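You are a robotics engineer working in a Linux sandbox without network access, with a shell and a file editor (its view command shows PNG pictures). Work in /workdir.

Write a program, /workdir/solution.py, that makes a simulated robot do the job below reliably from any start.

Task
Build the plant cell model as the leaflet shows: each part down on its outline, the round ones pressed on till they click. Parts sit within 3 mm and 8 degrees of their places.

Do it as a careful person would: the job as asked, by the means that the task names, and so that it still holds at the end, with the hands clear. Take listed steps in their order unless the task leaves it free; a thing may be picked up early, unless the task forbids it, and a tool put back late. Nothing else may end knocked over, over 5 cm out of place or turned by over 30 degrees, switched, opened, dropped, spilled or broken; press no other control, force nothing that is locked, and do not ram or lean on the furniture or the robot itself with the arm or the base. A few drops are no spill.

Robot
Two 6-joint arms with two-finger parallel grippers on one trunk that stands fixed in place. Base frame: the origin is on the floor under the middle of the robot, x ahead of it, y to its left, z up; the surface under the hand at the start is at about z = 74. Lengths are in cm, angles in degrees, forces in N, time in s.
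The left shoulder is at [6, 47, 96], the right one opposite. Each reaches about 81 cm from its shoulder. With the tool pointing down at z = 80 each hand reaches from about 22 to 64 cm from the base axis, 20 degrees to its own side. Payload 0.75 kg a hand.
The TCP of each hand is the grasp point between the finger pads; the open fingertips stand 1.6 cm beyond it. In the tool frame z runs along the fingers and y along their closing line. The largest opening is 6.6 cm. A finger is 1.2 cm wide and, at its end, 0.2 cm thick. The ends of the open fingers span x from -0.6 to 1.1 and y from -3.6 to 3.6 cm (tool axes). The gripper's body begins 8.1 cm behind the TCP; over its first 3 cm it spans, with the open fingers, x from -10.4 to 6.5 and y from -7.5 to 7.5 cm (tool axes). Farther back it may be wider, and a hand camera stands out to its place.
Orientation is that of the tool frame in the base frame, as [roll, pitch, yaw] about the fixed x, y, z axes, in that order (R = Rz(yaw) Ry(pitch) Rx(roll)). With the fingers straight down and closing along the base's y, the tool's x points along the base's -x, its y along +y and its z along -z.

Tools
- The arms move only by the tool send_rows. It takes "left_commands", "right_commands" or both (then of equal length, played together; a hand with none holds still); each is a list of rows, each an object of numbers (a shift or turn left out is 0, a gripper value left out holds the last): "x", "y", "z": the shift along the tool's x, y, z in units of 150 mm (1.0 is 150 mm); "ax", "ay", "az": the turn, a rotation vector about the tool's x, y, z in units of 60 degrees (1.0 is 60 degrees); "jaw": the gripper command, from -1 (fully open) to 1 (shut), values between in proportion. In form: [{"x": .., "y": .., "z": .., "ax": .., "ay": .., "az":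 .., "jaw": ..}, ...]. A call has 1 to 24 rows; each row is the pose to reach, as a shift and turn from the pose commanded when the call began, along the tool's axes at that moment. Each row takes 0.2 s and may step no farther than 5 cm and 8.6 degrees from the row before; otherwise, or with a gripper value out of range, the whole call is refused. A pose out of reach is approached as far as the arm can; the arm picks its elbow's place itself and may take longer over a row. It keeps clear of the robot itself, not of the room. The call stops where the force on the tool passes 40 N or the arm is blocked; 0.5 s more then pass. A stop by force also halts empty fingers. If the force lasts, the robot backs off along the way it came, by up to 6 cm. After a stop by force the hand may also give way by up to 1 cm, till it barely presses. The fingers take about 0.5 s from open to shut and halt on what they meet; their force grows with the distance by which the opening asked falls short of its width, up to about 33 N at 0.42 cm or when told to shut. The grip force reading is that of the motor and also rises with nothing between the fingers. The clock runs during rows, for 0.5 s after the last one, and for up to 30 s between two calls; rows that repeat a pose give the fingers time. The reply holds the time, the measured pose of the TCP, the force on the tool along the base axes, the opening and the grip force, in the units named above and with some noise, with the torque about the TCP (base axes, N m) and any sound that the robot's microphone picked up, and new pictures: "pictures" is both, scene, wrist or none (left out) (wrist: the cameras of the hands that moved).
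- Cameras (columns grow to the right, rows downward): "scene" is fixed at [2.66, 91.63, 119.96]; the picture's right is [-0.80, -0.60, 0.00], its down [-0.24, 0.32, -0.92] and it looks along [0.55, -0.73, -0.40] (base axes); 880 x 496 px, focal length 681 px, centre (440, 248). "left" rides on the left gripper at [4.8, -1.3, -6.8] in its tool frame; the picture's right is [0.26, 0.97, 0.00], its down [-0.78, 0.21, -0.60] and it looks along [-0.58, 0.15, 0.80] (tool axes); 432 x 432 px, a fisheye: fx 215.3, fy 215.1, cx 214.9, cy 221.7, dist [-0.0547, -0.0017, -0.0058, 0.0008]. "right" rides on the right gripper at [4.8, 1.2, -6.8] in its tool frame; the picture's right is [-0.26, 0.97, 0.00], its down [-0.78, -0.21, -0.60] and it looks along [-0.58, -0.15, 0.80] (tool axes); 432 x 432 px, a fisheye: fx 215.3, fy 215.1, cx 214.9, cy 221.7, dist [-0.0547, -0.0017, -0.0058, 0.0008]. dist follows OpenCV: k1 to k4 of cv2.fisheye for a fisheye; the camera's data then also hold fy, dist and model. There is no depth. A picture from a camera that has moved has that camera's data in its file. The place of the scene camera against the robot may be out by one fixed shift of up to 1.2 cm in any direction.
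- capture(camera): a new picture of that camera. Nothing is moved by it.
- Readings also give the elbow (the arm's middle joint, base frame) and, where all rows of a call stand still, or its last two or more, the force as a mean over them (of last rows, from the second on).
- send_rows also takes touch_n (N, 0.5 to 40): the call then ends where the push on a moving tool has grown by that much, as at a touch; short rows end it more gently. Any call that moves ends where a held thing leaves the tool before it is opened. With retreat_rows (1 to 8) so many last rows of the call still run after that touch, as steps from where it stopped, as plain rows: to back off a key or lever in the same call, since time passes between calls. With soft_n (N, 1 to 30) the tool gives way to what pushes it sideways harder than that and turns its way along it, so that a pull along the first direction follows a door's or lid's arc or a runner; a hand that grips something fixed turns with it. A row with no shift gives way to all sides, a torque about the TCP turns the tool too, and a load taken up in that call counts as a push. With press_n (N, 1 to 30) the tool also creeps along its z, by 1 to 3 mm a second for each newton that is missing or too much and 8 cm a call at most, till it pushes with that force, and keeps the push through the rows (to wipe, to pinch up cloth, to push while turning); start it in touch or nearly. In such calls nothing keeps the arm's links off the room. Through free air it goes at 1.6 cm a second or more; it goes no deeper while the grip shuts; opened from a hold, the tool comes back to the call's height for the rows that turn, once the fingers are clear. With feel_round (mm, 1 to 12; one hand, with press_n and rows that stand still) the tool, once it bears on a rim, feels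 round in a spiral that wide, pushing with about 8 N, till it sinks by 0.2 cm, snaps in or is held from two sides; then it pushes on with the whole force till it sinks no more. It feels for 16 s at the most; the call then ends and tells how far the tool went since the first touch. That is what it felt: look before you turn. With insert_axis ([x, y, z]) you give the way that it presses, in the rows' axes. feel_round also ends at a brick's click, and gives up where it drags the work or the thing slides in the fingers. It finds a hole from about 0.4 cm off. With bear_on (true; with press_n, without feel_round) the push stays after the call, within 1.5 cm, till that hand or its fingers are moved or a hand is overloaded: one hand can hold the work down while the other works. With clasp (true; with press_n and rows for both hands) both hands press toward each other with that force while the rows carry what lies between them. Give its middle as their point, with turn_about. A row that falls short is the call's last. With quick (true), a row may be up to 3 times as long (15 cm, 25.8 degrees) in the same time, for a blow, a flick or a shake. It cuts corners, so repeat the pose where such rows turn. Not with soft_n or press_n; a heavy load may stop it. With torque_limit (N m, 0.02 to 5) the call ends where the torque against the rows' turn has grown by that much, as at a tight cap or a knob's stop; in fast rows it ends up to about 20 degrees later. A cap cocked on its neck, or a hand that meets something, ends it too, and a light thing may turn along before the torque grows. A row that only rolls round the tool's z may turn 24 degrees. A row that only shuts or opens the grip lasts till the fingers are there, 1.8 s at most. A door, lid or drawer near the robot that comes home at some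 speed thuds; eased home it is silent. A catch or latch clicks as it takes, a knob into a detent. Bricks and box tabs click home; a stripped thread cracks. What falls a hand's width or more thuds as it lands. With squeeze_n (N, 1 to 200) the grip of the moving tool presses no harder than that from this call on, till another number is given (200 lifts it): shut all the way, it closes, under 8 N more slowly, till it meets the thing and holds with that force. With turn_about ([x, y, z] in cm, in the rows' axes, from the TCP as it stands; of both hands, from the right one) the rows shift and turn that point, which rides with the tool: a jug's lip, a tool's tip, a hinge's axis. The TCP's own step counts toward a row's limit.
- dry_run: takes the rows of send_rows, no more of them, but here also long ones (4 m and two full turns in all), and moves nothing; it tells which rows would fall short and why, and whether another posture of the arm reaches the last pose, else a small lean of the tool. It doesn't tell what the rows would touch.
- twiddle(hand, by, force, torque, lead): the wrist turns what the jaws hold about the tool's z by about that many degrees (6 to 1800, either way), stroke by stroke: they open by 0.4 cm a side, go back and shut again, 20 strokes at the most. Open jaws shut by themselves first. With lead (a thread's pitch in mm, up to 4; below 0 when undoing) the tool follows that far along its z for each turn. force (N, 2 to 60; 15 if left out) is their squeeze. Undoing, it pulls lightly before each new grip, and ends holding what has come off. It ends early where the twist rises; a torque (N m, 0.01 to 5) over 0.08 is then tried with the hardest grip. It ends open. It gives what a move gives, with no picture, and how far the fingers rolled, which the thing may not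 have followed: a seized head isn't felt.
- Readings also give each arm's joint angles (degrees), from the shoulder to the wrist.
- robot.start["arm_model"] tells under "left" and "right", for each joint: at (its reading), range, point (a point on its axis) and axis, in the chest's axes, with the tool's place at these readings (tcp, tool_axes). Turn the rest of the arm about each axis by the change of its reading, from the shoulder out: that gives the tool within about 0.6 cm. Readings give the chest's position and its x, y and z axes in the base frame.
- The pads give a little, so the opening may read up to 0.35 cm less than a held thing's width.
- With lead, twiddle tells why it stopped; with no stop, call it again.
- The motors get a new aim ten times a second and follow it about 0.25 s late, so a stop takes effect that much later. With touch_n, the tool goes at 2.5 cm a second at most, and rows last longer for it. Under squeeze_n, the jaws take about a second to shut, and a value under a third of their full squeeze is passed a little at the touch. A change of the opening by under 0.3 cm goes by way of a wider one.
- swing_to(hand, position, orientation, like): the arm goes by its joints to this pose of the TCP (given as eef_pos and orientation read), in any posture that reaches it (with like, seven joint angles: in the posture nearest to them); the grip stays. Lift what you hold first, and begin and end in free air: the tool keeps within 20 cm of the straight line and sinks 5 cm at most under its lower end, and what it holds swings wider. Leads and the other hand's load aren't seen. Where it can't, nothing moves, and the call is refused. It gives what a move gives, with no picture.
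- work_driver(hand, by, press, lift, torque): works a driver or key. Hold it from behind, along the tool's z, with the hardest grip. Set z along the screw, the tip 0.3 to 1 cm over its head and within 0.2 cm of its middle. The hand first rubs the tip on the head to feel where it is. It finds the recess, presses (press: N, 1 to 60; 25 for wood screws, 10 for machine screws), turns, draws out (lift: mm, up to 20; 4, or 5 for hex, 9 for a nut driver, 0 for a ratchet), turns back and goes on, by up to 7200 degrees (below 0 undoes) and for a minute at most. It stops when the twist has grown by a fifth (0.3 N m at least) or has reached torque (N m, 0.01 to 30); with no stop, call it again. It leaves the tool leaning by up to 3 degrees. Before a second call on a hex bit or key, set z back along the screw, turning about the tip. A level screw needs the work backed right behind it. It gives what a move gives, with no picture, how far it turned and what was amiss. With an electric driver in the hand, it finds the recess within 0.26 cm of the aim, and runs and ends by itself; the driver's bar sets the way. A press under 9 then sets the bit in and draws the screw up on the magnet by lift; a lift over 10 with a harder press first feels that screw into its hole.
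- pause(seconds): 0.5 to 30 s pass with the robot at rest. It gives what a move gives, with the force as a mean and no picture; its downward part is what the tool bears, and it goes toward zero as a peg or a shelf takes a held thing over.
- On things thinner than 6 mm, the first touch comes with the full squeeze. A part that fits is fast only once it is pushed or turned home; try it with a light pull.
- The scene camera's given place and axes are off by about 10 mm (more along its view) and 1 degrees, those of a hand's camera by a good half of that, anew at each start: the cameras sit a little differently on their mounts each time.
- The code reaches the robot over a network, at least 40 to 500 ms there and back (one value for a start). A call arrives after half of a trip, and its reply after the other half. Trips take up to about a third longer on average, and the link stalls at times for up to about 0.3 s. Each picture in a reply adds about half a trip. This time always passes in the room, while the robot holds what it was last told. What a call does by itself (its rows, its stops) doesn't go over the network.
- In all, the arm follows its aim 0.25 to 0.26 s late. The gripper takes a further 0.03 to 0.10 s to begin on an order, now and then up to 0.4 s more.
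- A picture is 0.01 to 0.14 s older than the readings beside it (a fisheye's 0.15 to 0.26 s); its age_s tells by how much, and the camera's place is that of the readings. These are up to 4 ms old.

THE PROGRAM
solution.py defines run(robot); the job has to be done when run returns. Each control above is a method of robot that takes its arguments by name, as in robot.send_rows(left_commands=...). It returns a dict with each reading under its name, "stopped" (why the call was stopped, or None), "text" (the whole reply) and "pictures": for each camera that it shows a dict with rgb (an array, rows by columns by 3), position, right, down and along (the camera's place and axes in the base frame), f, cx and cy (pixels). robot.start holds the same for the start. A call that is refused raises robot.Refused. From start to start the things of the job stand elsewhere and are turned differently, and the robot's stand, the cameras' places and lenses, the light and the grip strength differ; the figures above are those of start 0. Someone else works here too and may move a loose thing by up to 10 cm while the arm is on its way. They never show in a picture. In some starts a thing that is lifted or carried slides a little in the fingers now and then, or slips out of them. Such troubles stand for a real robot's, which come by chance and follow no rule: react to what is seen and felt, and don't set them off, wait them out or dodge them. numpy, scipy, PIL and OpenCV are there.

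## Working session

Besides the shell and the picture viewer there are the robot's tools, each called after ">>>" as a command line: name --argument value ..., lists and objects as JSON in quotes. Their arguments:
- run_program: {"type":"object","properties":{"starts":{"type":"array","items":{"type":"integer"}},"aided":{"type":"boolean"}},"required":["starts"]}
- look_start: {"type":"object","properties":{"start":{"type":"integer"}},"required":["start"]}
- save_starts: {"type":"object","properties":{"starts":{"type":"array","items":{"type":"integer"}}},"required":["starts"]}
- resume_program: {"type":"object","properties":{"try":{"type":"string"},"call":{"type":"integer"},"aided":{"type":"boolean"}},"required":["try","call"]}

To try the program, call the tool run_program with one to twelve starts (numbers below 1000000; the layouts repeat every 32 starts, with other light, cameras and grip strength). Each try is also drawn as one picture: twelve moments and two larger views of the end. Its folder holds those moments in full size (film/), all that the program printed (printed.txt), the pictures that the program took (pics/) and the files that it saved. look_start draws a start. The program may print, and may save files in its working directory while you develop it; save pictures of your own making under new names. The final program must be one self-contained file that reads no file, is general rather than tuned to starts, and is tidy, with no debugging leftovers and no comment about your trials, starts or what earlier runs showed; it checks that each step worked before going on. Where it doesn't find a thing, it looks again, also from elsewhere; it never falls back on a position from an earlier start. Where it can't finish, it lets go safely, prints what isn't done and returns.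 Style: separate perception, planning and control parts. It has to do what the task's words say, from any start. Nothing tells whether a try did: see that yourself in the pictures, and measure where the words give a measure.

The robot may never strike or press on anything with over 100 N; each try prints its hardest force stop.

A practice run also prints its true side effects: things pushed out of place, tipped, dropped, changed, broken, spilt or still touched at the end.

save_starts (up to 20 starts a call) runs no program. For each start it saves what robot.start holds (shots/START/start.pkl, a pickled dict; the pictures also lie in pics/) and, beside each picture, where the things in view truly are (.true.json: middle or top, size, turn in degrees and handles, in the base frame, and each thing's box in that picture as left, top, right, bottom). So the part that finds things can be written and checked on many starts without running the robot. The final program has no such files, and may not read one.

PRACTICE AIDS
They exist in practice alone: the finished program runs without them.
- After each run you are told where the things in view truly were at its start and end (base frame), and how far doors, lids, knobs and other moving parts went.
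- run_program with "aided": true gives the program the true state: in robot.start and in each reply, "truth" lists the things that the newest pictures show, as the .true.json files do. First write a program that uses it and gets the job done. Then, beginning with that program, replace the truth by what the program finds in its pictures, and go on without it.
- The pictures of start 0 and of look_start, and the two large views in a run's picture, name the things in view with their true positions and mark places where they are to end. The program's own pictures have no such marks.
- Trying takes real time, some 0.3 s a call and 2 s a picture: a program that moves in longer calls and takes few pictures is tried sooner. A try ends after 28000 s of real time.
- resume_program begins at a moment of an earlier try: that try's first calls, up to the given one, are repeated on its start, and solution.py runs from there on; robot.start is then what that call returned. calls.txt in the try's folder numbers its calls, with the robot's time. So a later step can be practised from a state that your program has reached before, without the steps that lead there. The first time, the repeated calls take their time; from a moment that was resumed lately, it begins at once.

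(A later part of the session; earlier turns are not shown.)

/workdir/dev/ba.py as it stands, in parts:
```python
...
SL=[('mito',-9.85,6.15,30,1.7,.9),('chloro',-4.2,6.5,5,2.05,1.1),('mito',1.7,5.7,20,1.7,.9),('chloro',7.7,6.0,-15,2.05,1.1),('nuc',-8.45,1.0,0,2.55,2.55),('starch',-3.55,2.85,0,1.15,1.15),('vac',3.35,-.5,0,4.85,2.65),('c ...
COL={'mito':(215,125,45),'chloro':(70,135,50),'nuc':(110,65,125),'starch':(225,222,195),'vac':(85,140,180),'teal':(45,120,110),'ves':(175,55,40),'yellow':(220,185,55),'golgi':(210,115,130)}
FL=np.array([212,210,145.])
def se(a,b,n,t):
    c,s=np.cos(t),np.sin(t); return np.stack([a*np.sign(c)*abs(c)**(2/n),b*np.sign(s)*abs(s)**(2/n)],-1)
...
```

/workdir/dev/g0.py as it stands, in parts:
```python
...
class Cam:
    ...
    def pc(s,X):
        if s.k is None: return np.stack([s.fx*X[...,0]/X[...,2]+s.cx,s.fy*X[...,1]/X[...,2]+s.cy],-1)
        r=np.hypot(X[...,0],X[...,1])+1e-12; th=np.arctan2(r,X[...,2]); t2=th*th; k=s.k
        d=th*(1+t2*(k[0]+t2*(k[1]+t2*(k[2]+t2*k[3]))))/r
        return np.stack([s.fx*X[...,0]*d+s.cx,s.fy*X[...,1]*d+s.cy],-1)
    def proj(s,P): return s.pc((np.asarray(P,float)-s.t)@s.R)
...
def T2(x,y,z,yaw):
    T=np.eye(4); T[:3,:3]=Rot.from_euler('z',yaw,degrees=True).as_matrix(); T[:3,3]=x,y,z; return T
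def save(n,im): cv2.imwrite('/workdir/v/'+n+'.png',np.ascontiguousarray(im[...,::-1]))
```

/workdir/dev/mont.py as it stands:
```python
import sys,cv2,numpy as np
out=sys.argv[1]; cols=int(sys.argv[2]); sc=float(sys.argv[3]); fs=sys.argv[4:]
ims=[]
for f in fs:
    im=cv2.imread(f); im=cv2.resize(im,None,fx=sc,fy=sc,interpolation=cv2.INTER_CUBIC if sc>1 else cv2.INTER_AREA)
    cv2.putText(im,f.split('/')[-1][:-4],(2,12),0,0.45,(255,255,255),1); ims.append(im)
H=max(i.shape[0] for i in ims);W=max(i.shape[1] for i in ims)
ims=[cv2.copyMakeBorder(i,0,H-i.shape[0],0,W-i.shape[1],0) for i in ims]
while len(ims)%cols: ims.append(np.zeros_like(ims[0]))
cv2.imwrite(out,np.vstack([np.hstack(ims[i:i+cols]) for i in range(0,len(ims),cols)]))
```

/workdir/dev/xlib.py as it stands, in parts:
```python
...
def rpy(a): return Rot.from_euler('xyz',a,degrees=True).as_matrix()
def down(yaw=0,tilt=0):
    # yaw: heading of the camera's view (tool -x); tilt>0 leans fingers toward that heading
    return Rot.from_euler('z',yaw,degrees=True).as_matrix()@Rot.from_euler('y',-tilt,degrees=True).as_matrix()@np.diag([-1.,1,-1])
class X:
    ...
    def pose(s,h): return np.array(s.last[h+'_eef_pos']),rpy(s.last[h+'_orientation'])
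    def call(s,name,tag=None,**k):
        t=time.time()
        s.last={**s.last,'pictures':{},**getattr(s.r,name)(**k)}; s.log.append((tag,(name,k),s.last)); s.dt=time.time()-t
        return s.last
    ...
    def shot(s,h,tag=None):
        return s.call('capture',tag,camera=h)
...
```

```bash
cd /workdir/dev; cat > ba2.py <<'E'
from ba import *
from scipy.sparse import lil_matrix
def octa(a,b,c): return np.array([[a,b-c],[a-c,b],[c-a,b],[-a,b-c],[-a,c-b],[c-a,-b],[a-c,-b],[a,c-b]])
def rim(rp):
    # rp: x0,y0,yaw fixed 0; chamfer, wall, h
    c,w,h=rp; O=octa(15,11,c); I=octa(15-w,11-w,c-w*(2-2**.5)); P=[];T=[];K=[]
    for kind,(V,z) in enumerate([(O,h),(I,h),(I,0)]):
        for i in range(8):
            A,B=V[i],V[(i+1)%8]; N=4 if i%2==0 else 24
            for f in (np.arange(N)+1)/(N+1):
                P.append([*(A+f*(B-A)),z]); T.append([*((B-A)/np.linalg.norm(B-A)),0]); K.append(kind)
    return np.array(P),np.array(T),np.array(K)
def ts(k):
    p=[*SL[k][1:],2.5]; N=int(12*(p[3]+p[4])); t=np.linspace(0,2*np.pi,2000,endpoint=False); q=se(p[3],p[4],2 if p[3]==p[4] else 2.5,t)
    l=np.r_[0,np.cumsum(np.linalg.norm(np.diff(q,axis=0),axis=1))]; i=np.searchsorted(l,np.linspace(0,l[-1],N,endpoint=False)); return np.arctan2(q[i,1]/p[4],q[i,0]/p[3])
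TS=[ts(k) for k in range(14)]
def opts(k,p,dt=0):
    t=TS[k]+dt; c,s=np.cos(t),np.sin(t); r=(abs(c)**p[5]+abs(s)**p[5])**(-1/p[5]); q=np.c_[p[3]*r*c,p[4]*r*s]
    c,s=np.cos(np.radians(p[2])),np.sin(np.radians(p[2])); return np.c_[q@np.array([[c,s],[-s,c]])+p[:2],0*t]
def model(pars,rp): return np.vstack([opts(k,p) for k,p in enumerate(pars)]+[rim(rp)[0]])
def prof(img,u,n,s):
    uv=(u[:,None]+s[None,:,None]*n[:,None]).astype(np.float32); t=np.c_[-n[:,1],n[:,0]].astype(np.float32)
    return sum(cv2.remap(img,uv[...,0]+d*t[:,:1],uv[...,1]+d*t[:,1:],cv2.INTER_LINEAR) for d in(-1,0,1))/3
def peak(g,i):
    j=np.arange(len(i)); return i+np.clip(.5*(g[j,i-1]-g[j,i+1])/(g[j,i-1]-2*g[j,i]+g[j,i+1]-1e-9),-1,1)
def det2(c,pars,rp,rng):
    L=np.log(c.rgb.astype(np.float32)+8); M=[];N=[];OK=[]
    s=np.arange(-rng-5,rng+5.01,.5); w=9
    for k,p in enumerate(pars):
        q=opts(k,p); u=c.proj(q); t=c.proj(opts(k,p,.001))-u; t/=np.linalg.norm(t,axis=1)[:,None]; n=np.c_[t[:,1],-t[:,0]]
        pr=prof(L,u,n,s); cv=np.log(np.array(COL[SL[k][0]])+8)-np.log(FL+8); cv-=0.6*cv.mean(); m=np.linalg.norm(cv); cv/=m
        f=gaussian_filter1d(pr@(cv-0.6*cv.mean()),1.5,axis=1)/m
        a=f[:,w:-w]-f[:,:-2*w]; b=f[:,w:-w]-f[:,2*w:]; r=np.minimum(a,b); i=r[:,1:-1].argmax(1)+1; j=np.arange(len(i)); ok=r[j,i]>0.25
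        g=a+b; i=np.clip(i,3,g.shape[1]-4); i=i-2+np.argmax(np.stack([g[j,i+d] for d in range(-2,3)],1),1)
        ok&=(pr[j,i].min(1)>np.log(50))&(pr[j,i+2*w].min(1)>np.log(50))
        d=q-c.t; ok&=abs(d[:,2])/(d*d).sum(1)*215>5
        M.append(u+(s[0]+.5*(peak(g,i)+w))[:,None]*n);N.append(n);OK.append(ok)
    P,T,K=rim(rp); u=c.proj(P); t=c.proj(P+.01*T)-u; t/=np.linalg.norm(t,axis=1)[:,None]; n=np.c_[t[:,1],-t[:,0]]
    out=np.c_[T[:,1],-T[:,0],0*K]; n*=np.sign(((c.proj(P+.01*out)-u)*n).sum(1))[:,None]
    inside=((c.t-P)*out).sum(1)<0
    pr=prof(c.rgb.astype(np.float32),u,n,s); j=np.arange(len(u))
    f=np.where((K==0)[:,None],pr[...,0]-pr[...,1]*.8,-pr[...,0]); g=gaussian_filter1d(f,2,axis=1,order=1)
    i=g[:,w:-w].argmax(1)+w; A=pr[j,i-7];B=pr[j,i+7]; G=np.where((K==0)[:,None],A,B); O=np.where((K==0)[:,None],B,A)
    ok=(G[:,1]>G[:,0]*1.1)&(G[:,1]>25)&(O[:,0]>90)&(g[j,i]>2)&np.where(K==1,~inside,inside)&(np.hypot(u[:,0]-215,u[:,1]-220)<200)
    M.append(u+(s[0]+.5*peak(g,i))[:,None]*n);N.append(n);OK.append(ok)
    return np.vstack(M),np.vstack(N),np.concatenate(OK)
def rs(c,R,t,X,D): return ((c.pc((X[D[2]]-t)@R)-D[0][D[2]])*D[1][D[2]]).sum(1)
def fp(c,pars,rp,rngs):
    X=model(pars,rp)
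    for rng in rngs:
        D=det2(c,pars,rp,rng)
        x=least_squares(lambda x:np.r_[rs(c,Rot.from_rotvec(x[:3]/50).as_matrix()@c.R,c.t+x[3:],X,D),x*.3],np.zeros(6),loss='cauchy',f_scale=rng/6,max_nfev=10).x
        c.R=Rot.from_rotvec(x[:3]/50).as_matrix()@c.R; c.t=c.t+x[3:]
    r=rs(c,c.R,c.t,X,D); return int((abs(r)<1).sum()),round(float(np.median(abs(r))),3)
def bundle(C,pars,rp,its=3):
    for it in range(its):
        D=[det2(c,pars,rp,3) for c in C]
        def unpack(x):
            P=x[:84].reshape(14,6).copy()
            for k,s in enumerate(SL):
                if s[4]==s[5]: P[k,2]=0;P[k,4]=P[k,3];P[k,5]=2
            return P,x[84:87],[(Rot.from_rotvec(y[:3]/50).as_matrix()@c.R,c.t+y[3:]) for c,y in zip(C,x[87:].reshape(-1,6))]
        x0=np.r_[np.ravel(pars),rp,np.zeros(6*len(C))]
        def f(x):
            P,r,ps=unpack(x); X=model(P,r); return np.concatenate([rs(c,R,t,X,d) for c,(R,t),d in zip(C,ps,D)]+[(x-x0)*.05])
        x=x0.copy()
        for gn in range(4):
            r=f(x); J=np.stack([(f(x+1e-5*e)-r)/1e-5 for e in np.eye(len(x))],1); w=1/(1+(r/.5)**2)
            x-=np.linalg.solve(J.T@(J*w[:,None]),J.T@(w*r))
        pars,rp,ps=unpack(x)
        for c,(R,t) in zip(C,ps): c.R,c.t=R,t
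        print([round(float(np.median(abs(rs(c,c.R,c.t,model(pars,rp),d)))),2) for c,d in zip(C,D)],rp)
    return pars,rp
if __name__=='__main__':
    L=pickle.load(open('../runs/004_start1/log.pkl','rb'))
    T=T2(51,3,75.6,-90); C=[]; rp=np.array([2.8,.8,.9])
    pars=[np.array([*s[1:],2. if s[4]==s[5] else 2.5]) for s in SL]
    for t,a,r in L:
        if a and a[0]=='capture' and 'left' in r['pictures'] and t!='j':
            c=Cam(r['pictures']['left']); c.R=T[:3,:3].T@c.R; c.t=(c.t-T[:3,3])@T[:3,:3]; c.R0,c.t0=c.R.copy(),c.t.copy()
            best=None
            for dx in(0,.7):
              for dy in (-1,0):
                c.R,c.t=c.R0.copy(),c.t0+[dx,dy,0]; n,m=fp(c,pars,rp,(8,5,3))
                if best is None or n>best[0]: best=(n,m,c.R,c.t)
            c.R,c.t=best[2:]; C.append(c)
    pars,rp=bundle(C,pars,rp,5)
    for s,p in zip(SL,pars): print(s[0],np.round(p,3))
    for c in C: print(np.round(T[:3,:3]@(c.t-c.t0),2),np.round(T[:3,:3]@Rot.from_matrix(c.R@c.R0.T).as_rotvec(degrees=True),2))
    pickle.dump((pars,rp,C),open('ba2.pkl','wb'))
    ims=[]
    for c in (C[2],C[6]):
        im=cv2.resize(c.rgb,None,fx=2,fy=2,interpolation=cv2.INTER_CUBIC); D=det2(c,pars,rp,3)
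        for u,ok in zip(c.proj(model(pars,rp)),D[2]): cv2.circle(im,tuple(np.int32((u*2+.5)*16)),16,(0,0,255) if ok else (255,0,255),-1,cv2.LINE_AA,4)
        ims.append(im)
    save('a',np.hstack(ims))
E
time python3 ba2.py
```

```text
[0.12, 0.11, 0.08, 0.08, 0.07, 0.07, 0.08, 0.09, 0.12] [3.05738065 0.9008092  0.62284095]
[0.09, 0.08, 0.06, 0.09, 0.07, 0.06, 0.07, 0.07, 0.09] [3.04696739 0.91095174 0.59105401]
[0.08, 0.08, 0.06, 0.09, 0.07, 0.06, 0.07, 0.07, 0.09] [3.04685567 0.91126557 0.59037218]
[0.08, 0.08, 0.06, 0.09, 0.07, 0.06, 0.07, 0.07, 0.09] [3.04687576 0.91130839 0.59015628]
[0.08, 0.08, 0.06, 0.09, 0.07, 0.06, 0.07, 0.07, 0.09] [3.04675261 0.91123675 0.59031094]
mito [-10.017   7.174  30.033   1.666   0.888   2.502]
chloro [-4.215  7.473  8.019  2.019  1.074  2.572]
mito [ 1.783  6.372 20.189  1.67   0.873  2.521]
chloro [  7.782   6.576 -14.672   2.021   1.073   2.564]
nuc [-8.611  1.772  0.     2.515  2.515  2.   ]
starch [-3.617  3.57   0.     1.11   1.11   2.   ]
vac [ 3.174 -0.025  0.049  4.823  2.624  2.555]
chloro [ 1.1268e+01 -2.2000e-02  8.9715e+01  2.0150e+00  1.0790e+00  2.5770e+00]
teal [-8.81  -3.618 -7.932  2.866  1.123  2.565]
ves [-3.418 -4.218  0.     0.816  0.816  2.   ]
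yellow [-6.614 -7.705  0.076  2.214  0.967  2.55 ]
golgi [ 0.773 -6.61   9.905  2.373  1.376  2.514]
mito [  7.159  -6.809 -12.077   1.667   0.87    2.548]
ves [10.964 -5.514  0.     0.814  0.814  2.   ]
[ 0.22  0.04 -0.21] [ 0.65 -1.67 -0.69]
[ 0.26  0.09 -0.23] [ 0.61 -1.55 -0.83]
[ 0.1   0.18 -0.16] [ 0.49 -1.63 -0.87]
[ 0.27 -0.39 -0.11] [ 0.33 -1.36 -0.77]
[-0.23 -0.62 -0.04] [ 0.17 -1.17 -0.49]
[-0.94 -0.33 -0.22] [ 0.43 -1.05 -1.18]
[-0.89 -0.33 -0.2 ] [ 0.42 -0.86 -1.38]
[-0.93 -0.34 -0.27] [ 0.45 -1.05 -1.2 ]
[-0.89 -0.19 -0.27] [ 0.44 -0.97 -1.12]
real	0m23.508s
user	0m24.926s
sys	0m0.760s
```

View /workdir/v/a.png

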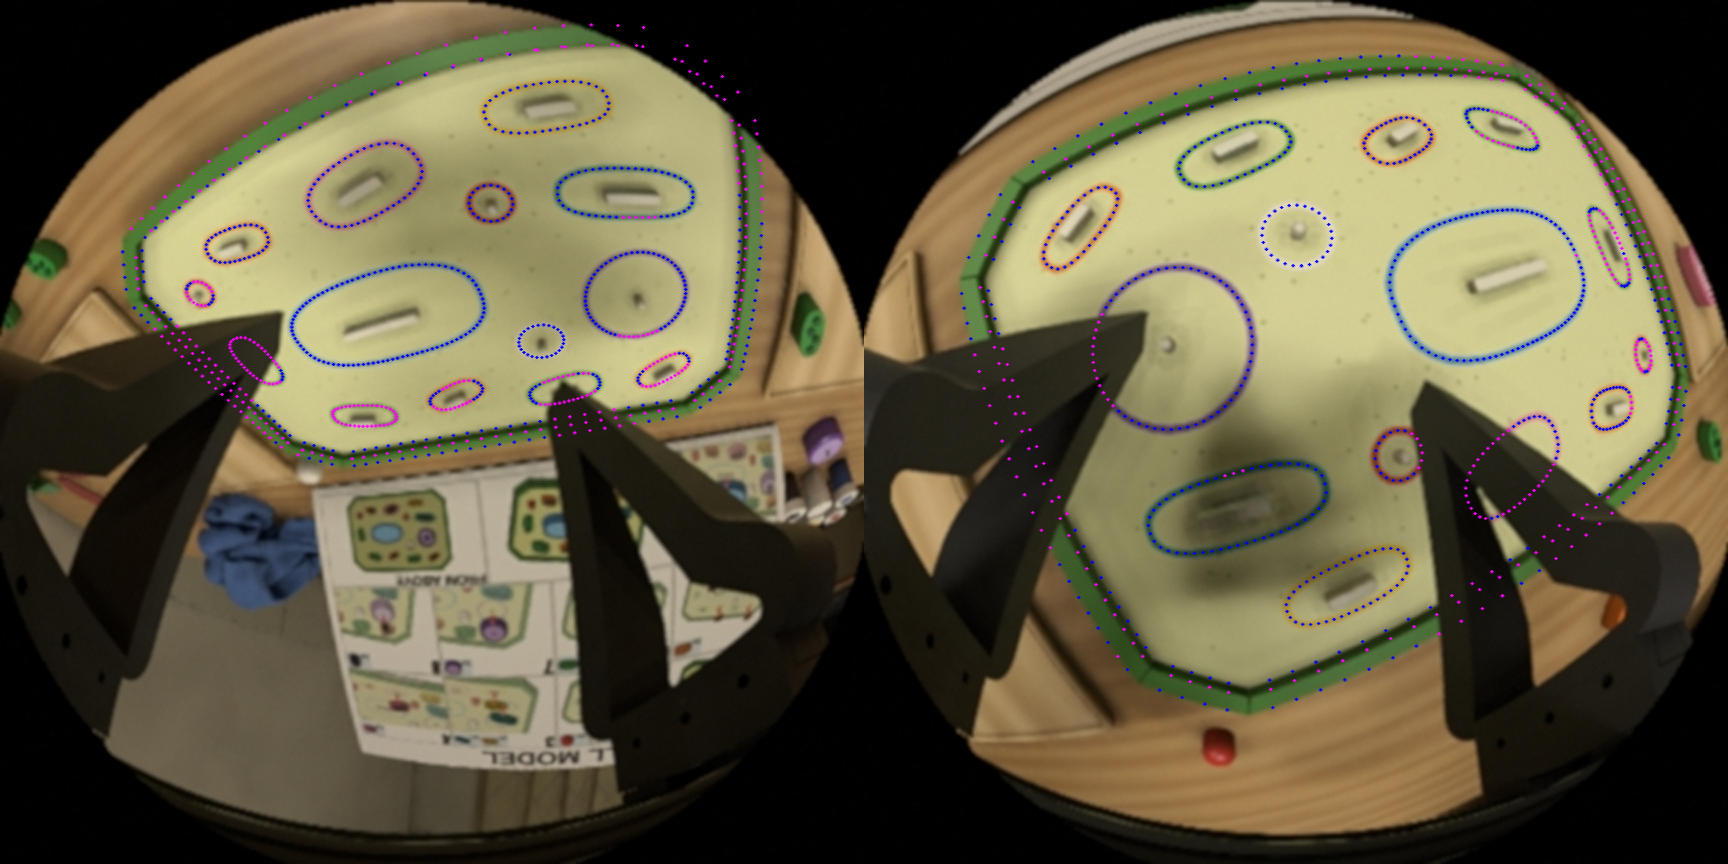

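```bash
cd /workdir
cd dev; python3 - <<'E'
import pickle,numpy as np
from scipy.spatial.transform import Rotation as Rot
np.set_printoptions(precision=3,suppress=True)
for st in (0,5,9):
  s=pickle.load(open(f'../shots/{st}/start.pkl','rb'))
  for h in ('left','right'):
    m=s['arm_model'][h]; R=np.eye(3); t=np.zeros(3); P=[];A=[]
    for q,p,a in zip(m['at'],m['point'],m['axis']):
        p=np.array(p);a=np.array(a)
        if not a.any(): continue
        P.append(R@p+t);A.append(R@a)
        r=Rot.from_rotvec(-q*a/np.linalg.norm(a),degrees=True).as_matrix(); t=t+R@(p-r@p); R=R@r
    if st==0: print(np.c_[P,A])
    print(R@m['tcp']+t,(R@np.array(m['tool_axes']).T).T.ravel(),s['chest position'])
    c=s['pictures'][h]; print(c['f'],c['cx'],c['cy'],c['dist'], (c['position']-s[h+'_eef_pos'])@Rot.from_euler('xyz',s[h+'_orientation'],degrees=True).as_matrix())
E
```

```text
[[ 6.    47.    -4.8    0.     0.    -1.   ]
 [ 6.    47.    -0.     0.     1.     0.   ]
 [11.957 47.002 30.005  0.     1.    -0.   ]
 [11.963 47.001 50.     0.     0.    -1.   ]
 [11.959 46.999 60.008 -0.     1.     0.   ]
 [11.962 47.003 70.478  0.     0.    -1.   ]]
[11.95  47.002 79.978] [ 1.    -0.001  0.001  0.001  1.     0.    -0.001 -0.     1.   ] [-0.01, 0.01, 95.99]
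215.3 214.9 221.7 [-0.055 -0.002 -0.006  0.001] [ 4.725 -1.304 -6.792]
[[  6.    -47.     -4.81    0.      0.      1.   ]
 [  6.    -47.      0.      0.      1.      0.   ]
 [ 11.954 -47.001  30.006   0.      1.     -0.   ]
 [ 11.953 -47.     50.004   0.     -0.      1.   ]
 [ 11.961 -46.999  59.995   0.      1.      0.   ]
 [ 11.959 -46.999  70.466   0.     -0.      1.   ]]
[ 11.947 -47.001  79.968] [ 1.     0.001  0.001 -0.001  1.     0.    -0.001 -0.     1.   ] [-0.01, 0.01, 95.99]
215.3 214.9 221.7 [-0.055 -0.002 -0.006  0.001] [ 4.769  1.156 -6.775]
[11.945 47.004 79.971] [ 1.    -0.001  0.001  0.001  1.    -0.    -0.001  0.     1.   ] [-0.0, -0.0, 96.01]
215.3 214.9 221.7 [-0.055 -0.002 -0.006  0.001] [ 4.779 -1.335 -6.795]
[ 11.94  -47.006  79.967] [ 1.     0.001  0.001 -0.001  1.     0.    -0.001 -0.     1.   ] [-0.0, -0.0, 96.01]
215.3 214.9 221.7 [-0.055 -0.002 -0.006  0.001] [ 4.825  1.176 -6.752]
[11.943 47.    79.977] [ 1.    -0.001  0.001  0.001  1.     0.    -0.001 -0.     1.   ] [0.03, -0.02, 95.98]
215.3 214.9 221.7 [-0.055 -0.002 -0.006  0.001] [ 4.771 -1.205 -6.767]
[ 11.942 -47.009  79.973] [ 1.     0.001  0.001 -0.001  1.     0.    -0.001 -0.     1.   ] [0.03, -0.02, 95.98]
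215.3 214.9 221.7 [-0.055 -0.002 -0.006  0.001] [ 4.687  1.304 -6.758]
```

```bash
cd /workdir; cat >> dev/xlib.py <<'E'
def rv(v): return Rot.from_rotvec(v,degrees=True).as_matrix()
class Kin:
    def __init__(s,start,h):
        m=start['arm_model'][h]; ch=np.array(start['chest position']); R=np.eye(3); t=np.zeros(3); P=[];A=[]; s.lim=[]
        for q,p,a,l in zip(m['at'],m['point'],m['axis'],m['range']):
            p=np.array(p);a=np.array(a)
            if not a.any(): continue
            P.append(R@p+t);A.append(R@a); s.lim.append(l)
            r=rv(-q*a/np.linalg.norm(a)); t=t+R@(p-r@p); R=R@r
        s.P=np.array(P)+ch; s.A=np.round(A); s.tcp=R@m['tcp']+t+ch; s.lim=np.array(s.lim); s.sg=s.A.sum(1)
        u=s.P[2]-s.P[1]; s.l1=np.hypot(u[0],u[2]); s.off=np.degrees(np.arctan2(u[0],u[2])); s.l2=s.P[4,2]-s.P[2,2]; s.l3=s.tcp[2]-s.P[4,2]
    def fk(s,q):
        R=np.eye(3); t=np.zeros(3)
        for qq,p,a in zip(q,s.P,s.A):
            r=rv(qq*a); t=t+R@(p-r@p); R=R@r
        return R@s.tcp+t,R
    def ik(s,p,R):
        w=np.array(p)-s.l3*R[:,2]-s.P[1]; d=np.linalg.norm(w); c=(d*d-s.l1**2-s.l2**2)/(2*s.l1*s.l2)
        if abs(c)>1: return None
        b=np.arccos(c); q1=np.degrees(np.arctan2(w[1],w[0]))
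        q2=np.degrees(np.arctan2(np.hypot(w[0],w[1]),w[2])-np.arctan2(s.l2*np.sin(b),s.l1+s.l2*c))-s.off; q3=np.degrees(b)+s.off
        W=(rv([0,0,q1])@rv([0,q2+q3,0])).T@R
        q=np.r_[q1,q2,q3,Rot.from_matrix(W).as_euler('ZYZ',degrees=True)]*s.sg
        return q if (q>s.lim[:,0]).all() and (q<s.lim[:,1]).all() else None
def q6(r,h): return np.delete(r[h+'_joint angles'],2)
def swing(x,h,p,R,tag=None):
    q=x.K[h].ik(p,R)
    if q is None: print('no ik',p); return None
    r=x.call('swing_to',tag,hand=h,position=list(map(float,p)),orientation=list(map(float,Rot.from_matrix(R).as_euler('xyz',degrees=True))),like=list(map(float,np.insert(q,2,0))))
    x.cmd[h]=(np.array(p,float),R); rep(x,h,tag); return r
def rep(x,h,tag):
    p,R=x.cmd[h]; pm,Rm=x.pose(h); K=x.K[h]; qc=K.ik(p,R); qm=K.ik(pm,Rm)
    print(tag,h[0],'dp',np.round(pm-p,2),'dq',None if qc is None or qm is None else np.round(qm-qc,2),'F',x.last[h+'_wrist_force'],x.last['stopped'],'t',x.last['clock'],round(x.dt,1))
def path(x,h,poses,jaw=None,tag=None,**k):
    p0,R0=x.cmd[h]; rows=[]
    for p,R in poses:
        row=dict(zip(['x','y','z','ax','ay','az'],map(float,np.r_[R0.T@(p-p0)/15,Rot.from_matrix(R0.T@R).as_rotvec(degrees=True)/60])))
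        if jaw is not None: row['jaw']=jaw
        rows.append(row)
    r=x.call('send_rows',tag,**{h+'_commands':rows},**k); x.cmd[h]=(np.array(p,float),R); rep(x,h,tag); return r
def line(x,h,p,R=None,step=3,hold=0,**k):
    p0,R0=x.cmd[h]; R=R0 if R is None else R; w=Rot.from_matrix(R@R0.T).as_rotvec(degrees=True); d=np.array(p)-p0
    n=int(max(1,np.ceil(np.linalg.norm(d)/step),np.ceil(np.linalg.norm(w)/8)))
    return path(x,h,[(p0+d*i/n,rv(w*i/n)@R0) for i in list(range(1,n+1))+[n]*hold],**k)
def mk(robot):
    x=X(robot); x.K={h:Kin(robot.start,h) for h in('left','right')}; x.cmd={h:x.pose(h) for h in x.K}; np.set_printoptions(suppress=True,linewidth=200); return x
E
cat > dev/e2.py <<'E'
def run(robot):
    x=mk(robot)
    B=[t for t in robot.start['truth'] if t['name']=='cell base'][0] if isinstance(robot.start['truth'],list) else None
    print(B)
    c=np.array([*B['centre'][:2],0])
    try:
        for h,sg in (('left',1),('right',-1)):
            o='right' if h=='left' else 'left'
            swing(x,o,[30,-35*sg,102],down(0),'park')
            def at(dx,dy,z,hd,tilt,tag='cal'):
                p=c+[dx,dy*sg,z]; rad=np.degrees(np.arctan2(p[1]-47*sg,p[0]-6))
                if swing(x,h,p,down(rad+hd*sg,tilt),tag) is not None: x.shot(h,tag)
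            at(-5,8,97,0,0)
            for a in [(-12,22,92,0,25),(-16,30,90,0,35),(-12,10,86,0,0),(-5,5,84,70,0),(-5,5,84,150,0),(0,8,86,-80,0),(-5,8,84,-160,0),(3,0,86,0,25),(6,-6,87,0,38),(-12,-3,86,60,20),(0,0,88,-140,-25),(8,14,88,-70,15),(14,25,90,-70,20),(-8,8,82,0,0)]: at(*a)
            if h=='left':
                p,R=x.cmd[h]; K=x.K[h]; q=K.ik(p,R)
                for j in (0,1,2,3,4,5):
                    for d in (1,-1):
                        e=np.eye(6)[j]*d*2.5
                        path(x,h,[K.fk(q+e),K.fk(q+e),K.fk(q+e/2),(p,R)],tag=f'back{j}{d:+}'); x.shot(h,f'back{j}{d:+}')
                x.call('pause','pause',seconds=2); rep(x,h,'pause')
                x.call('pause','pause',seconds=2); rep(x,h,'pause')
                for d in (1,-1,1,-1):
                    e=np.array([1,1,-1,1,1,1.])*d
                    path(x,h,[K.fk(q+e*a) for a in (1.2,1.2,-.8,-.8,.55,.55,-.4,-.4,.3,.3,-.2,-.2,0)],tag='dither'); x.shot(h,'dither')
            line(x,h,x.cmd[h][0]+[0,0,15],tag='up')
    finally:
        x.save()
E
cat dev/xlib.py dev/e2.py > solution.py; cd dev; python3 -c "
from xlib import *
s=pickle.load(open('../shots/0/start.pkl','rb'))
for h in ('left','right'):
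    K=Kin(s,h); print(K.ik(s[h+'_eef_pos'],rpy(s[h+'_orientation'])),q6(s,h),K.fk(q6(s,h))[0],K.l1,K.l2,K.l3,K.off)
"
```

```text
[ 2.03789101e+01 -1.11002678e+01  1.12655334e+02 -4.99040907e-02
  7.88894618e+01  2.02880185e+01] [ 2.040e+01 -1.110e+01  1.127e+02 -1.000e-01  7.890e+01  2.030e+01] [ 33.45926288  36.83732501 100.57437675] 30.59006531199697 30.00308452347997 19.970690266265024 11.22839055275242
[5.83108175e+01 4.91761091e+01 3.26000743e+01 5.24005675e-03
 9.91671919e+01 5.83081190e+01] [58.3 49.1 32.8  0.  99.1 58.3] [35.38681287  0.58872281 95.38473367] 30.59067503186856 29.989527313096602 19.97246238638772 11.223831597326686
```

>>> run_program --starts '[11,3,35]' --aided true

```text
start 11: the program ran to its end; ended at 107 s after 98 calls; force stops 0; side effects: none; picture: runs/005_start11/film.png
truly, at the start (base frame, cm): cell base middle [39.7, -1.0, 75.3], turned -90.0 degrees; blue vacuole middle [57.0, -36.5, 75.9], turned -5.0 degrees; green chloroplast middle [55.2, -23.6, 75.5], turned -143.0 degrees; green chloroplast middle [52.1, 19.0, 75.5], turned -157.0 degrees; green chloroplast middle [49.3, -19.6, 74.9], turned -10.0 degrees; orange mitochondrion middle [42.1, 21.1, 75.5], turned -165.0 degrees; orange mitochondrion middle [48.0, -47.8, 74.9], turned 165.0 degrees; orange mitochondrion middle [49.2, 32.1, 75.5], turned 80.0 degrees; pink golgi body middle [24.6, -33.4, 74.9], turned 175.0 degrees; teal reticulum middle [43.4, 33.2, 75.5], turned -70.0 degrees; yellow reticulum middle [42.0, 46.5, 74.9], turned 117.0 degrees; purple nucleus middle [60.6, 34.9, 76.0], turned 92.0 degrees; red vesicle middle [49.2, -26.3, 75.5], turned -90.0 degrees; white starch grain middle [66.8, -31.7, 75.0], turned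 108.0 degrees; black nucleolus middle [46.9, 20.6, 75.4], turned -43.0 degrees; parts board middle [52.0, 27.5, 74.5], turned -90.0 degrees
truly, at the end (base frame, cm): cell base middle [39.7, -1.0, 75.3], turned -90.0 degrees; blue vacuole middle [57.0, -36.5, 75.9], turned -5.0 degrees; green chloroplast middle [55.2, -23.6, 75.5], turned -143.0 degrees; green chloroplast middle [52.1, 19.0, 75.5], turned -157.0 degrees; green chloroplast middle [49.3, -19.6, 74.9], turned -10.0 degrees; orange mitochondrion middle [42.1, 21.1, 75.5], turned -165.0 degrees; orange mitochondrion middle [48.0, -47.8, 74.9], turned 165.0 degrees; orange mitochondrion middle [49.2, 32.1, 75.5], turned 80.0 degrees; pink golgi body middle [24.6, -33.4, 74.9], turned 175.0 degrees; teal reticulum middle [43.4, 33.2, 75.5], turned -70.0 degrees; yellow reticulum middle [42.0, 46.5, 74.9], turned 117.0 degrees; purple nucleus middle [60.6, 34.9, 76.0], turned 92.0 degrees; red vesicle middle [49.2, -26.3, 75.5], turned -90.0 degrees; white starch grain middle [66.8, -31.7, 75.0], turned 108.0 degrees; black nucleolus middle [46.9, 20.6, 75.4], turned -43.0 degrees; parts board middle [52.0, 27.5, 74.5], turned -90.0 degrees
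-0.21] F [-1.1, 1.2, 1.3] None t 54.6 1.7
pause l dp [-0.16  0.26 -0.69] dq [-0.05  0.71  0.22  0.11 -0.04 -0.23] F [-0.9, 1.4, 0.3] None t 57.2 2.1
dither l dp [-0.15  0.43 -1.11] dq [-0.08  1.39 -0.08 -0.12  0.39 -0.04] F [3.7, -5.4, 0.5] None t 60.4 2.6
dither l dp [-0.34  0.54 -1.27] dq [ 0.04  1.29  0.46 -0.12  0.04 -0.11] F [-4.8, 5.7, -1.4] None t 63.7 3.1
dither l dp [-0.36  0.55 -1.26] dq [ 0.05  1.31  0.41 -0.12  0.18  0.09] F [2.5, -3.7, -0.9] None t 67.2 2.8
dither l dp [-0.27  0.32 -1.17] dq [ 0.07  1.32  0.18  0.   -0.1   0.05] F [0.6, 1.7, -1.6] None t 70.5 3.1
up l dp [-0.18  0.21 -2.48] dq [ 0.05  2.46  0.87 -0.   -0.33 -0.07] F [0.6, -0.6, -6.6] None t 72.3 1.7
park l dp [ 0.1  -0.12 -0.61] dq [ 0.2   1.38 -0.08 -0.1   0.08 -0.19] F [10.3, -5.0, 2.6] None t 73.9 2.4
cal r dp [-0.13 -0.23 -0.6 ] dq [-0.    0.21  0.82 -0.1  -0.23  0.25] F [-8.8, -11.9, -4.2] None t 75.5 1.7
cal r dp [-0.15 -0.09 -0.8 ] dq [ 0.11  1.51 -0.25 -0.07  0.63  0.14] F [6.4, 9.0, -0.4] None t 77.7 2.4
cal r dp [-0.1  -0.02 -0.4 ] dq [ 0.14  1.15 -0.26 -0.05  0.41 -0.07] F [6.6, 5.5, 0.0] None t 79.1 1.4
cal r dp [-0.13 -0.45 -0.43] dq [-0.22 -0.01  0.99  0.12 -0.48  0.04] F [-5.8, -10.4, 0.1] None t 81.2 2.3
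cal r dp [-0.36 -0.27 -0.63] dq [ 0.19  0.43  0.55 -0.07  0.07 -0.28] F [-8.5, -12.5, 0.3] None t 83.0 1.7
cal r dp [-0.28 -0.25 -0.64] dq [ 0.09  0.49  0.46  0.03 -0.   -0.22] F [-2.1, -4.7, 3.4] None t 85.0 2.0
cal r dp [-0.4  -0.18 -1.03] dq [ 0.23  0.85  0.58 -0.08 -0.19  0.5 ] F [-8.4, -9.1, -0.7] None t 88.9 3.6
cal r dp [-0.29 -0.53 -2.06] dq [-0.05  2.64 -0.26 -0.15  0.44  0.33] F [10.1, 12.3, -3.8] None t 90.9 1.8
cal r dp [-0.46 -0.34 -0.89] dq [ 0.19  0.38  0.74 -0.22  0.28 -0.19] F [-9.5, -11.2, 1.6] None t 93.9 3.6
cal r dp [-0.27 -0.62 -1.07] dq [-0.13  0.29  0.83 -0.05  0.78 -0.2 ] F [-9.8, -12.9, 2.1] None t 95.0 1.6
cal r dp [-0.1  -0.37 -2.52] dq [-0.14  2.81 -0.22  0.36 -0.24 -0.46] F [6.5, 16.1, -5.2] None t 96.9 2.0
cal r dp [-0.49 -0.57 -2.96] dq [ 0.07  2.61  0.64  0.26 -0.08 -0.  ] F [4.5, 9.3, -5.2] None t 100.4 4.0
cal r dp [-0.59 -0.37 -2.81] dq [ 0.21  2.66  0.71 -0.56 -0.4  -0.1 ] F [-0.5, -0.2, -7.0] None t 102.1 2.0
cal r dp [-0.36 -0.03 -2.4 ] dq [ 0.24  2.54  0.13 -0.45 -0.21  0.15] F [16.9, 5.3, -2.2] None t 103.3 1.5
cal r dp [-0.28 -0.61 -1.92] dq [-0.18  2.58 -0.3   0.1   0.52 -0.31] F [8.9, 12.4, -4.2] None t 105.3 1.9
up r dp [-0.15 -0.36 -2.42] dq [-0.14  2.21  1.3   0.09 -0.6  -0.22] F [-0.4, 0.3, -7.3] None t 107.1 1.7

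start 3: the program ran to its end; ended at 150 s after 98 calls; force stops 0; side effects: none; picture: runs/005_start3/film.png
truly, at the start (base frame, cm): cell base middle [42.5, 0.4, 75.3], turned -10.0 degrees; blue vacuole middle [51.9, -30.2, 75.9], turned -67.0 degrees; green chloroplast middle [44.1, -43.6, 74.9], turned -156.0 degrees; green chloroplast middle [41.2, 37.5, 75.5], turned -87.0 degrees; green chloroplast middle [58.0, -18.5, 75.5], turned -32.0 degrees; orange mitochondrion middle [63.8, 17.2, 74.9], turned -104.0 degrees; orange mitochondrion middle [42.3, -30.8, 75.5], turned 121.0 degrees; orange mitochondrion middle [34.4, 25.8, 74.9], turned 136.0 degrees; pink golgi body middle [65.1, -39.8, 74.9], turned 86.0 degrees; teal reticulum middle [45.2, 25.9, 75.5], turned -26.0 degrees; yellow reticulum middle [68.9, 31.8, 74.9], turned -77.0 degrees; purple nucleus middle [69.1, 41.9, 75.4], turned -18.0 degrees; red vesicle middle [52.5, 30.3, 75.5], turned -33.0 degrees; red vesicle middle [64.0, -12.4, 74.9], turned -62.0 degrees; white starch grain middle [36.6, -18.2, 75.0], turned 74.0 degrees; black nucleolus middle [55.8, 25.0, 75.4], turned -34.0 degrees
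truly, at the end (base frame, cm): cell base middle [42.5, 0.4, 75.3], turned -10.0 degrees; blue vacuole middle [51.9, -30.2, 75.9], turned -67.0 degrees; green chloroplast middle [44.1, -43.6, 74.9], turned -156.0 degrees; green chloroplast middle [41.2, 37.5, 75.5], turned -87.0 degrees; green chloroplast middle [58.0, -18.5, 75.5], turned -32.0 degrees; orange mitochondrion middle [63.8, 17.2, 74.9], turned -104.0 degrees; orange mitochondrion middle [42.3, -30.8, 75.5], turned 121.0 degrees; orange mitochondrion middle [34.4, 25.8, 74.9], turned 136.0 degrees; pink golgi body middle [65.1, -39.8, 74.9], turned 86.0 degrees; teal reticulum middle [45.2, 25.9, 75.5], turned -26.0 degrees; yellow reticulum middle [68.9, 31.8, 74.9], turned -77.0 degrees; purple nucleus middle [69.1, 41.9, 75.4], turned -18.0 degrees; red vesicle middle [52.5, 30.3, 75.5], turned -33.0 degrees; red vesicle middle [64.0, -12.4, 74.9], turned -62.0 degrees; white starch grain middle [36.6, -18.2, 75.0], turned 74.0 degrees; black nucleolus middle [55.8, 25.0, 75.4], turned -34.0 degrees
2.8, 0.8] None t 78.9 2.8
pause l dp [-0.18  0.29 -0.8 ] dq [ 0.01  0.82  0.27 -0.12 -0.08 -0.17] F [-2.6, 2.4, 1.3] None t 81.8 2.5
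dither l dp [-0.18  0.52 -1.29] dq [-0.2   1.37  0.35 -0.   -0.12 -0.14] F [0.0, -1.2, -1.4] None t 85.3 4.6
dither l dp [-0.26  0.53 -1.24] dq [-0.13  1.34  0.3   0.    0.16  0.03] F [-3.9, 5.0, -1.4] None t 89.5 3.6
dither l dp [-0.27  0.74 -1.38] dq [-0.27  1.31  0.66 -0.01  0.02 -0.3 ] F [-0.9, 3.3, -1.0] None t 93.8 4.0
dither l dp [-0.38  0.32 -1.15] dq [ 0.14  1.35  0.07 -0.    0.28 -0.  ] F [-3.6, 4.8, 0.2] None t 98.0 3.9
up l dp [-0.18  0.37 -2.65] dq [-0.09  2.45  1.2  -0.01 -0.35 -0.13] F [-0.4, -0.3, -7.3] None t 100.6 1.8
park l dp [ 0.13 -0.17 -0.62] dq [ 0.17  1.66 -0.31  0.04  0.31 -0.15] F [8.9, -5.0, 3.9] None t 102.6 1.5
cal r dp [-0.01 -0.3  -0.57] dq [-0.17  0.1   0.93 -0.1  -0.33  0.2 ] F [-11.5, -13.8, -4.7] None t 104.8 1.8
cal r dp [-0.15 -0.09 -1.02] dq [ 0.05  1.77 -0.26  0.09  0.59 -0.18] F [7.9, 9.7, -1.2] None t 108.0 2.4
cal r dp [-0.18 -0.01 -0.59] dq [ 0.2   1.29 -0.09  0.15  0.2  -0.21] F [6.9, 7.4, -1.7] None t 110.3 1.9
cal r dp [-0.15 -0.47 -0.47] dq [-0.17 -0.06  1.13 -0.   -0.57 -0.1 ] F [-6.3, -11.2, 0.4] None t 113.4 3.9
cal r dp [-0.38 -0.2  -0.64] dq [ 0.26  0.19  0.94 -0.16 -0.44  0.  ] F [-10.7, -13.4, -0.5] None t 116.1 2.2
cal r dp [-0.26 -0.32 -0.68] dq [ 0.04  0.32  0.79 -0.06 -0.22 -0.44] F [-6.3, -6.9, 2.6] None t 119.0 2.5
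cal r dp [-0.28 -0.18 -0.66] dq [0.06 0.49 0.4  0.08 0.11 0.13] F [-13.2, -13.7, -0.9] None t 123.7 4.6
cal r dp [-0.26 -0.63 -2.35] dq [-0.23  2.81 -0.22  0.03  0.39  0.09] F [13.1, 14.6, -4.4] None t 126.5 2.2
cal r dp [-0.46 -0.34 -1.01] dq [ 0.13  0.44  0.79 -0.01  0.27 -0.43] F [-10.9, -13.0, 2.4] None t 130.5 3.6
cal r dp [-0.25 -0.63 -1.15] dq [-0.17  0.35  0.74  0.01  1.02 -0.16] F [-11.1, -15.8, 1.5] None t 132.6 1.6
cal r dp [-0.1  -0.45 -2.8 ] dq [-0.16  3.03 -0.31  0.34 -0.05 -0.45] F [7.4, 19.2, -4.0] None t 135.3 2.7
cal r dp [-0.6  -0.51 -2.92] dq [ 0.21  2.29  0.94  0.04 -0.15  0.38] F [1.8, 4.5, -4.3] None t 139.7 3.6
cal r dp [-0.48 -0.28 -2.29] dq [ 0.22  2.07  0.48 -0.59 -0.07 -0.04] F [-5.2, -1.7, -5.2] None t 142.2 1.9
cal r dp [-0.28 -0.03 -2.76] dq [ 0.17  3.14 -0.53 -0.37  0.23  0.2 ] F [18.0, 6.0, -3.8] None t 144.3 1.8
cal r dp [-0.31 -0.66 -2.27] dq [-0.2   2.75 -0.1   0.09  0.15 -0.42] F [10.8, 13.7, -4.6] None t 147.1 2.5
up r dp [-0.19 -0.29 -2.55] dq [-0.01  2.21  1.33 -0.02 -0.64 -0.29] F [0.6, 0.2, -6.4] None t 149.7 2.1

start 35: the program ran to its end; ended at 126 s after 98 calls; force stops 0; side effects: none; picture: runs/005_start35/film.png
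truly, at the start (base frame, cm): cell base middle [42.5, 0.4, 75.3], turned -10.0 degrees; blue vacuole middle [51.9, -30.2, 75.9], turned -67.0 degrees; green chloroplast middle [44.1, -43.6, 74.9], turned -156.0 degrees; green chloroplast middle [41.2, 37.5, 75.5], turned -87.0 degrees; green chloroplast middle [58.0, -18.5, 75.5], turned -32.0 degrees; orange mitochondrion middle [63.8, 17.2, 74.9], turned -104.0 degrees; orange mitochondrion middle [42.3, -30.8, 75.5], turned 121.0 degrees; orange mitochondrion middle [34.4, 25.8, 74.9], turned 136.0 degrees; pink golgi body middle [65.1, -39.8, 74.9], turned 86.0 degrees; teal reticulum middle [45.2, 25.9, 75.5], turned -26.0 degrees; yellow reticulum middle [68.9, 31.8, 74.9], turned -77.0 degrees; purple nucleus middle [69.1, 41.9, 75.4], turned -18.0 degrees; red vesicle middle [52.5, 30.3, 75.5], turned -33.0 degrees; red vesicle middle [64.0, -12.4, 74.9], turned -62.0 degrees; white starch grain middle [36.6, -18.2, 75.0], turned 74.0 degrees; black nucleolus middle [55.8, 25.0, 75.4], turned -34.0 degrees
truly, at the end (base frame, cm): cell base middle [42.5, 0.4, 75.3], turned -10.0 degrees; blue vacuole middle [51.9, -30.2, 75.9], turned -67.0 degrees; green chloroplast middle [44.1, -43.6, 74.9], turned -156.0 degrees; green chloroplast middle [41.2, 37.5, 75.5], turned -87.0 degrees; green chloroplast middle [58.0, -18.5, 75.5], turned -32.0 degrees; orange mitochondrion middle [63.8, 17.2, 74.9], turned -104.0 degrees; orange mitochondrion middle [42.3, -30.8, 75.5], turned 121.0 degrees; orange mitochondrion middle [34.4, 25.8, 74.9], turned 136.0 degrees; pink golgi body middle [65.1, -39.8, 74.9], turned 86.0 degrees; teal reticulum middle [45.2, 25.9, 75.5], turned -26.0 degrees; yellow reticulum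 middle [68.9, 31.8, 74.9], turned -77.0 degrees; purple nucleus middle [69.1, 41.9, 75.4], turned -18.0 degrees; red vesicle middle [52.5, 30.3, 75.5], turned -33.0 degrees; red vesicle middle [64.0, -12.4, 74.9], turned -62.0 degrees; white starch grain middle [36.6, -18.2, 75.0], turned 74.0 degrees; black nucleolus middle [55.8, 25.0, 75.4], turned -34.0 degrees
.11 -0.35] F [-2.1, 2.9, 1.1] None t 65.5 2.3
pause l dp [-0.16  0.23 -0.7 ] dq [-0.01  0.7   0.26 -0.01 -0.16 -0.34] F [-1.5, 1.4, 1.1] None t 68.3 2.4
dither l dp [-0.17  0.43 -1.21] dq [-0.15  1.29  0.29  0.   -0.18  0.01] F [1.1, 0.0, -0.2] None t 71.7 3.9
dither l dp [-0.33  0.26 -1.05] dq [ 0.13  1.26  0.   -0.    0.24 -0.11] F [-0.8, 0.4, -1.2] None t 75.4 3.0
dither l dp [-0.29  0.44 -1.26] dq [ 0.    1.27  0.45 -0.12 -0.22 -0.08] F [1.0, 0.0, -2.1] None t 79.1 3.3
dither l dp [-0.38  0.36 -1.18] dq [0.1  1.27 0.28 0.   0.06 0.06] F [0.8, -0.9, -1.1] None t 82.8 3.0
up l dp [-0.25  0.14 -2.68] dq [ 0.13  2.69  0.84  0.01 -0.33  0.09] F [-0.4, 0.0, -6.4] None t 84.9 2.1
park l dp [ 0.22 -0.12 -0.58] dq [ 0.09  1.73 -0.45 -0.1   0.33 -0.3 ] F [9.5, -5.6, 3.6] None t 86.7 2.1
cal r dp [ 0.02 -0.38 -0.63] dq [-0.33  0.17  0.92  0.1  -0.19  0.02] F [-10.5, -14.3, -4.5] None t 88.7 2.1
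cal r dp [-0.18 -0.01 -1.02] dq [ 0.33  1.83 -0.33 -0.42  0.6   0.41] F [7.6, 9.7, -1.0] None t 91.4 2.6
cal r dp [-0.16 -0.07 -0.57] dq [ 0.26  1.25 -0.21 -0.74  0.56  0.87] F [8.2, 6.2, -0.9] None t 93.2 1.2
cal r dp [-0.08 -0.48 -0.46] dq [-0.3   0.1   0.85  0.11 -0.24 -0.08] F [-7.6, -11.5, -0.3] None t 95.8 2.1
cal r dp [-0.37 -0.24 -0.66] dq [ 0.23  0.39  0.62 -0.17 -0.   -0.22] F [-11.0, -14.6, -0.2] None t 98.0 1.5
cal r dp [-0.28 -0.28 -0.65] dq [ 0.12  0.47  0.45 -0.17  0.14 -0.13] F [-5.1, -6.6, 1.8] None t 100.3 1.8
cal r dp [-0.31 -0.16 -0.71] dq [ 0.11  0.44  0.6   0.06 -0.13  0.08] F [-4.0, -1.9, 1.9] None t 104.6 5.2
cal r dp [-0.29 -0.64 -2.38] dq [-0.16  2.75 -0.05 -0.11  0.21  0.22] F [12.5, 14.1, -3.6] None t 106.9 2.3
cal r dp [-0.42 -0.22 -0.83] dq [ 0.16  0.26  0.89  0.03 -0.16 -0.52] F [-5.0, -4.4, 2.4] None t 110.3 3.5
cal r dp [-0.23 -0.64 -1.15] dq [-0.21  0.25  1.01  0.12  0.64 -0.19] F [-11.7, -15.8, 2.2] None t 111.8 1.7
cal r dp [-0.05 -0.42 -2.8 ] dq [-0.26  3.06 -0.39  0.51 -0.13 -0.45] F [6.1, 18.4, -5.0] None t 114.1 2.1
cal r dp [-0.46 -0.46 -2.8 ] dq [0.09 2.41 0.48 0.22 0.05 0.07] F [5.8, 10.2, -2.2] None t 117.9 3.8
cal r dp [-0.34 -0.15 -2.32] dq [ 0.2   2.13  0.47 -0.38 -0.62 -0.34] F [9.7, 6.3, -2.7] None t 119.9 2.1
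cal r dp [-0.39 -0.07 -2.74] dq [ 0.21  2.78  0.07 -0.46 -0.09  0.18] F [21.6, 7.2, -2.8] None t 121.6 1.4
cal r dp [-0.36 -0.67 -2.21] dq [-0.12  2.75 -0.22  0.    0.48 -0.  ] F [10.5, 14.0, -4.7] None t 123.9 2.3
up r dp [-0.19 -0.2  -2.69] dq [ 0.04  2.49  1.13  0.   -0.62  0.06] F [0.5, 0.2, -7.1] None t 126.0 2.0
```

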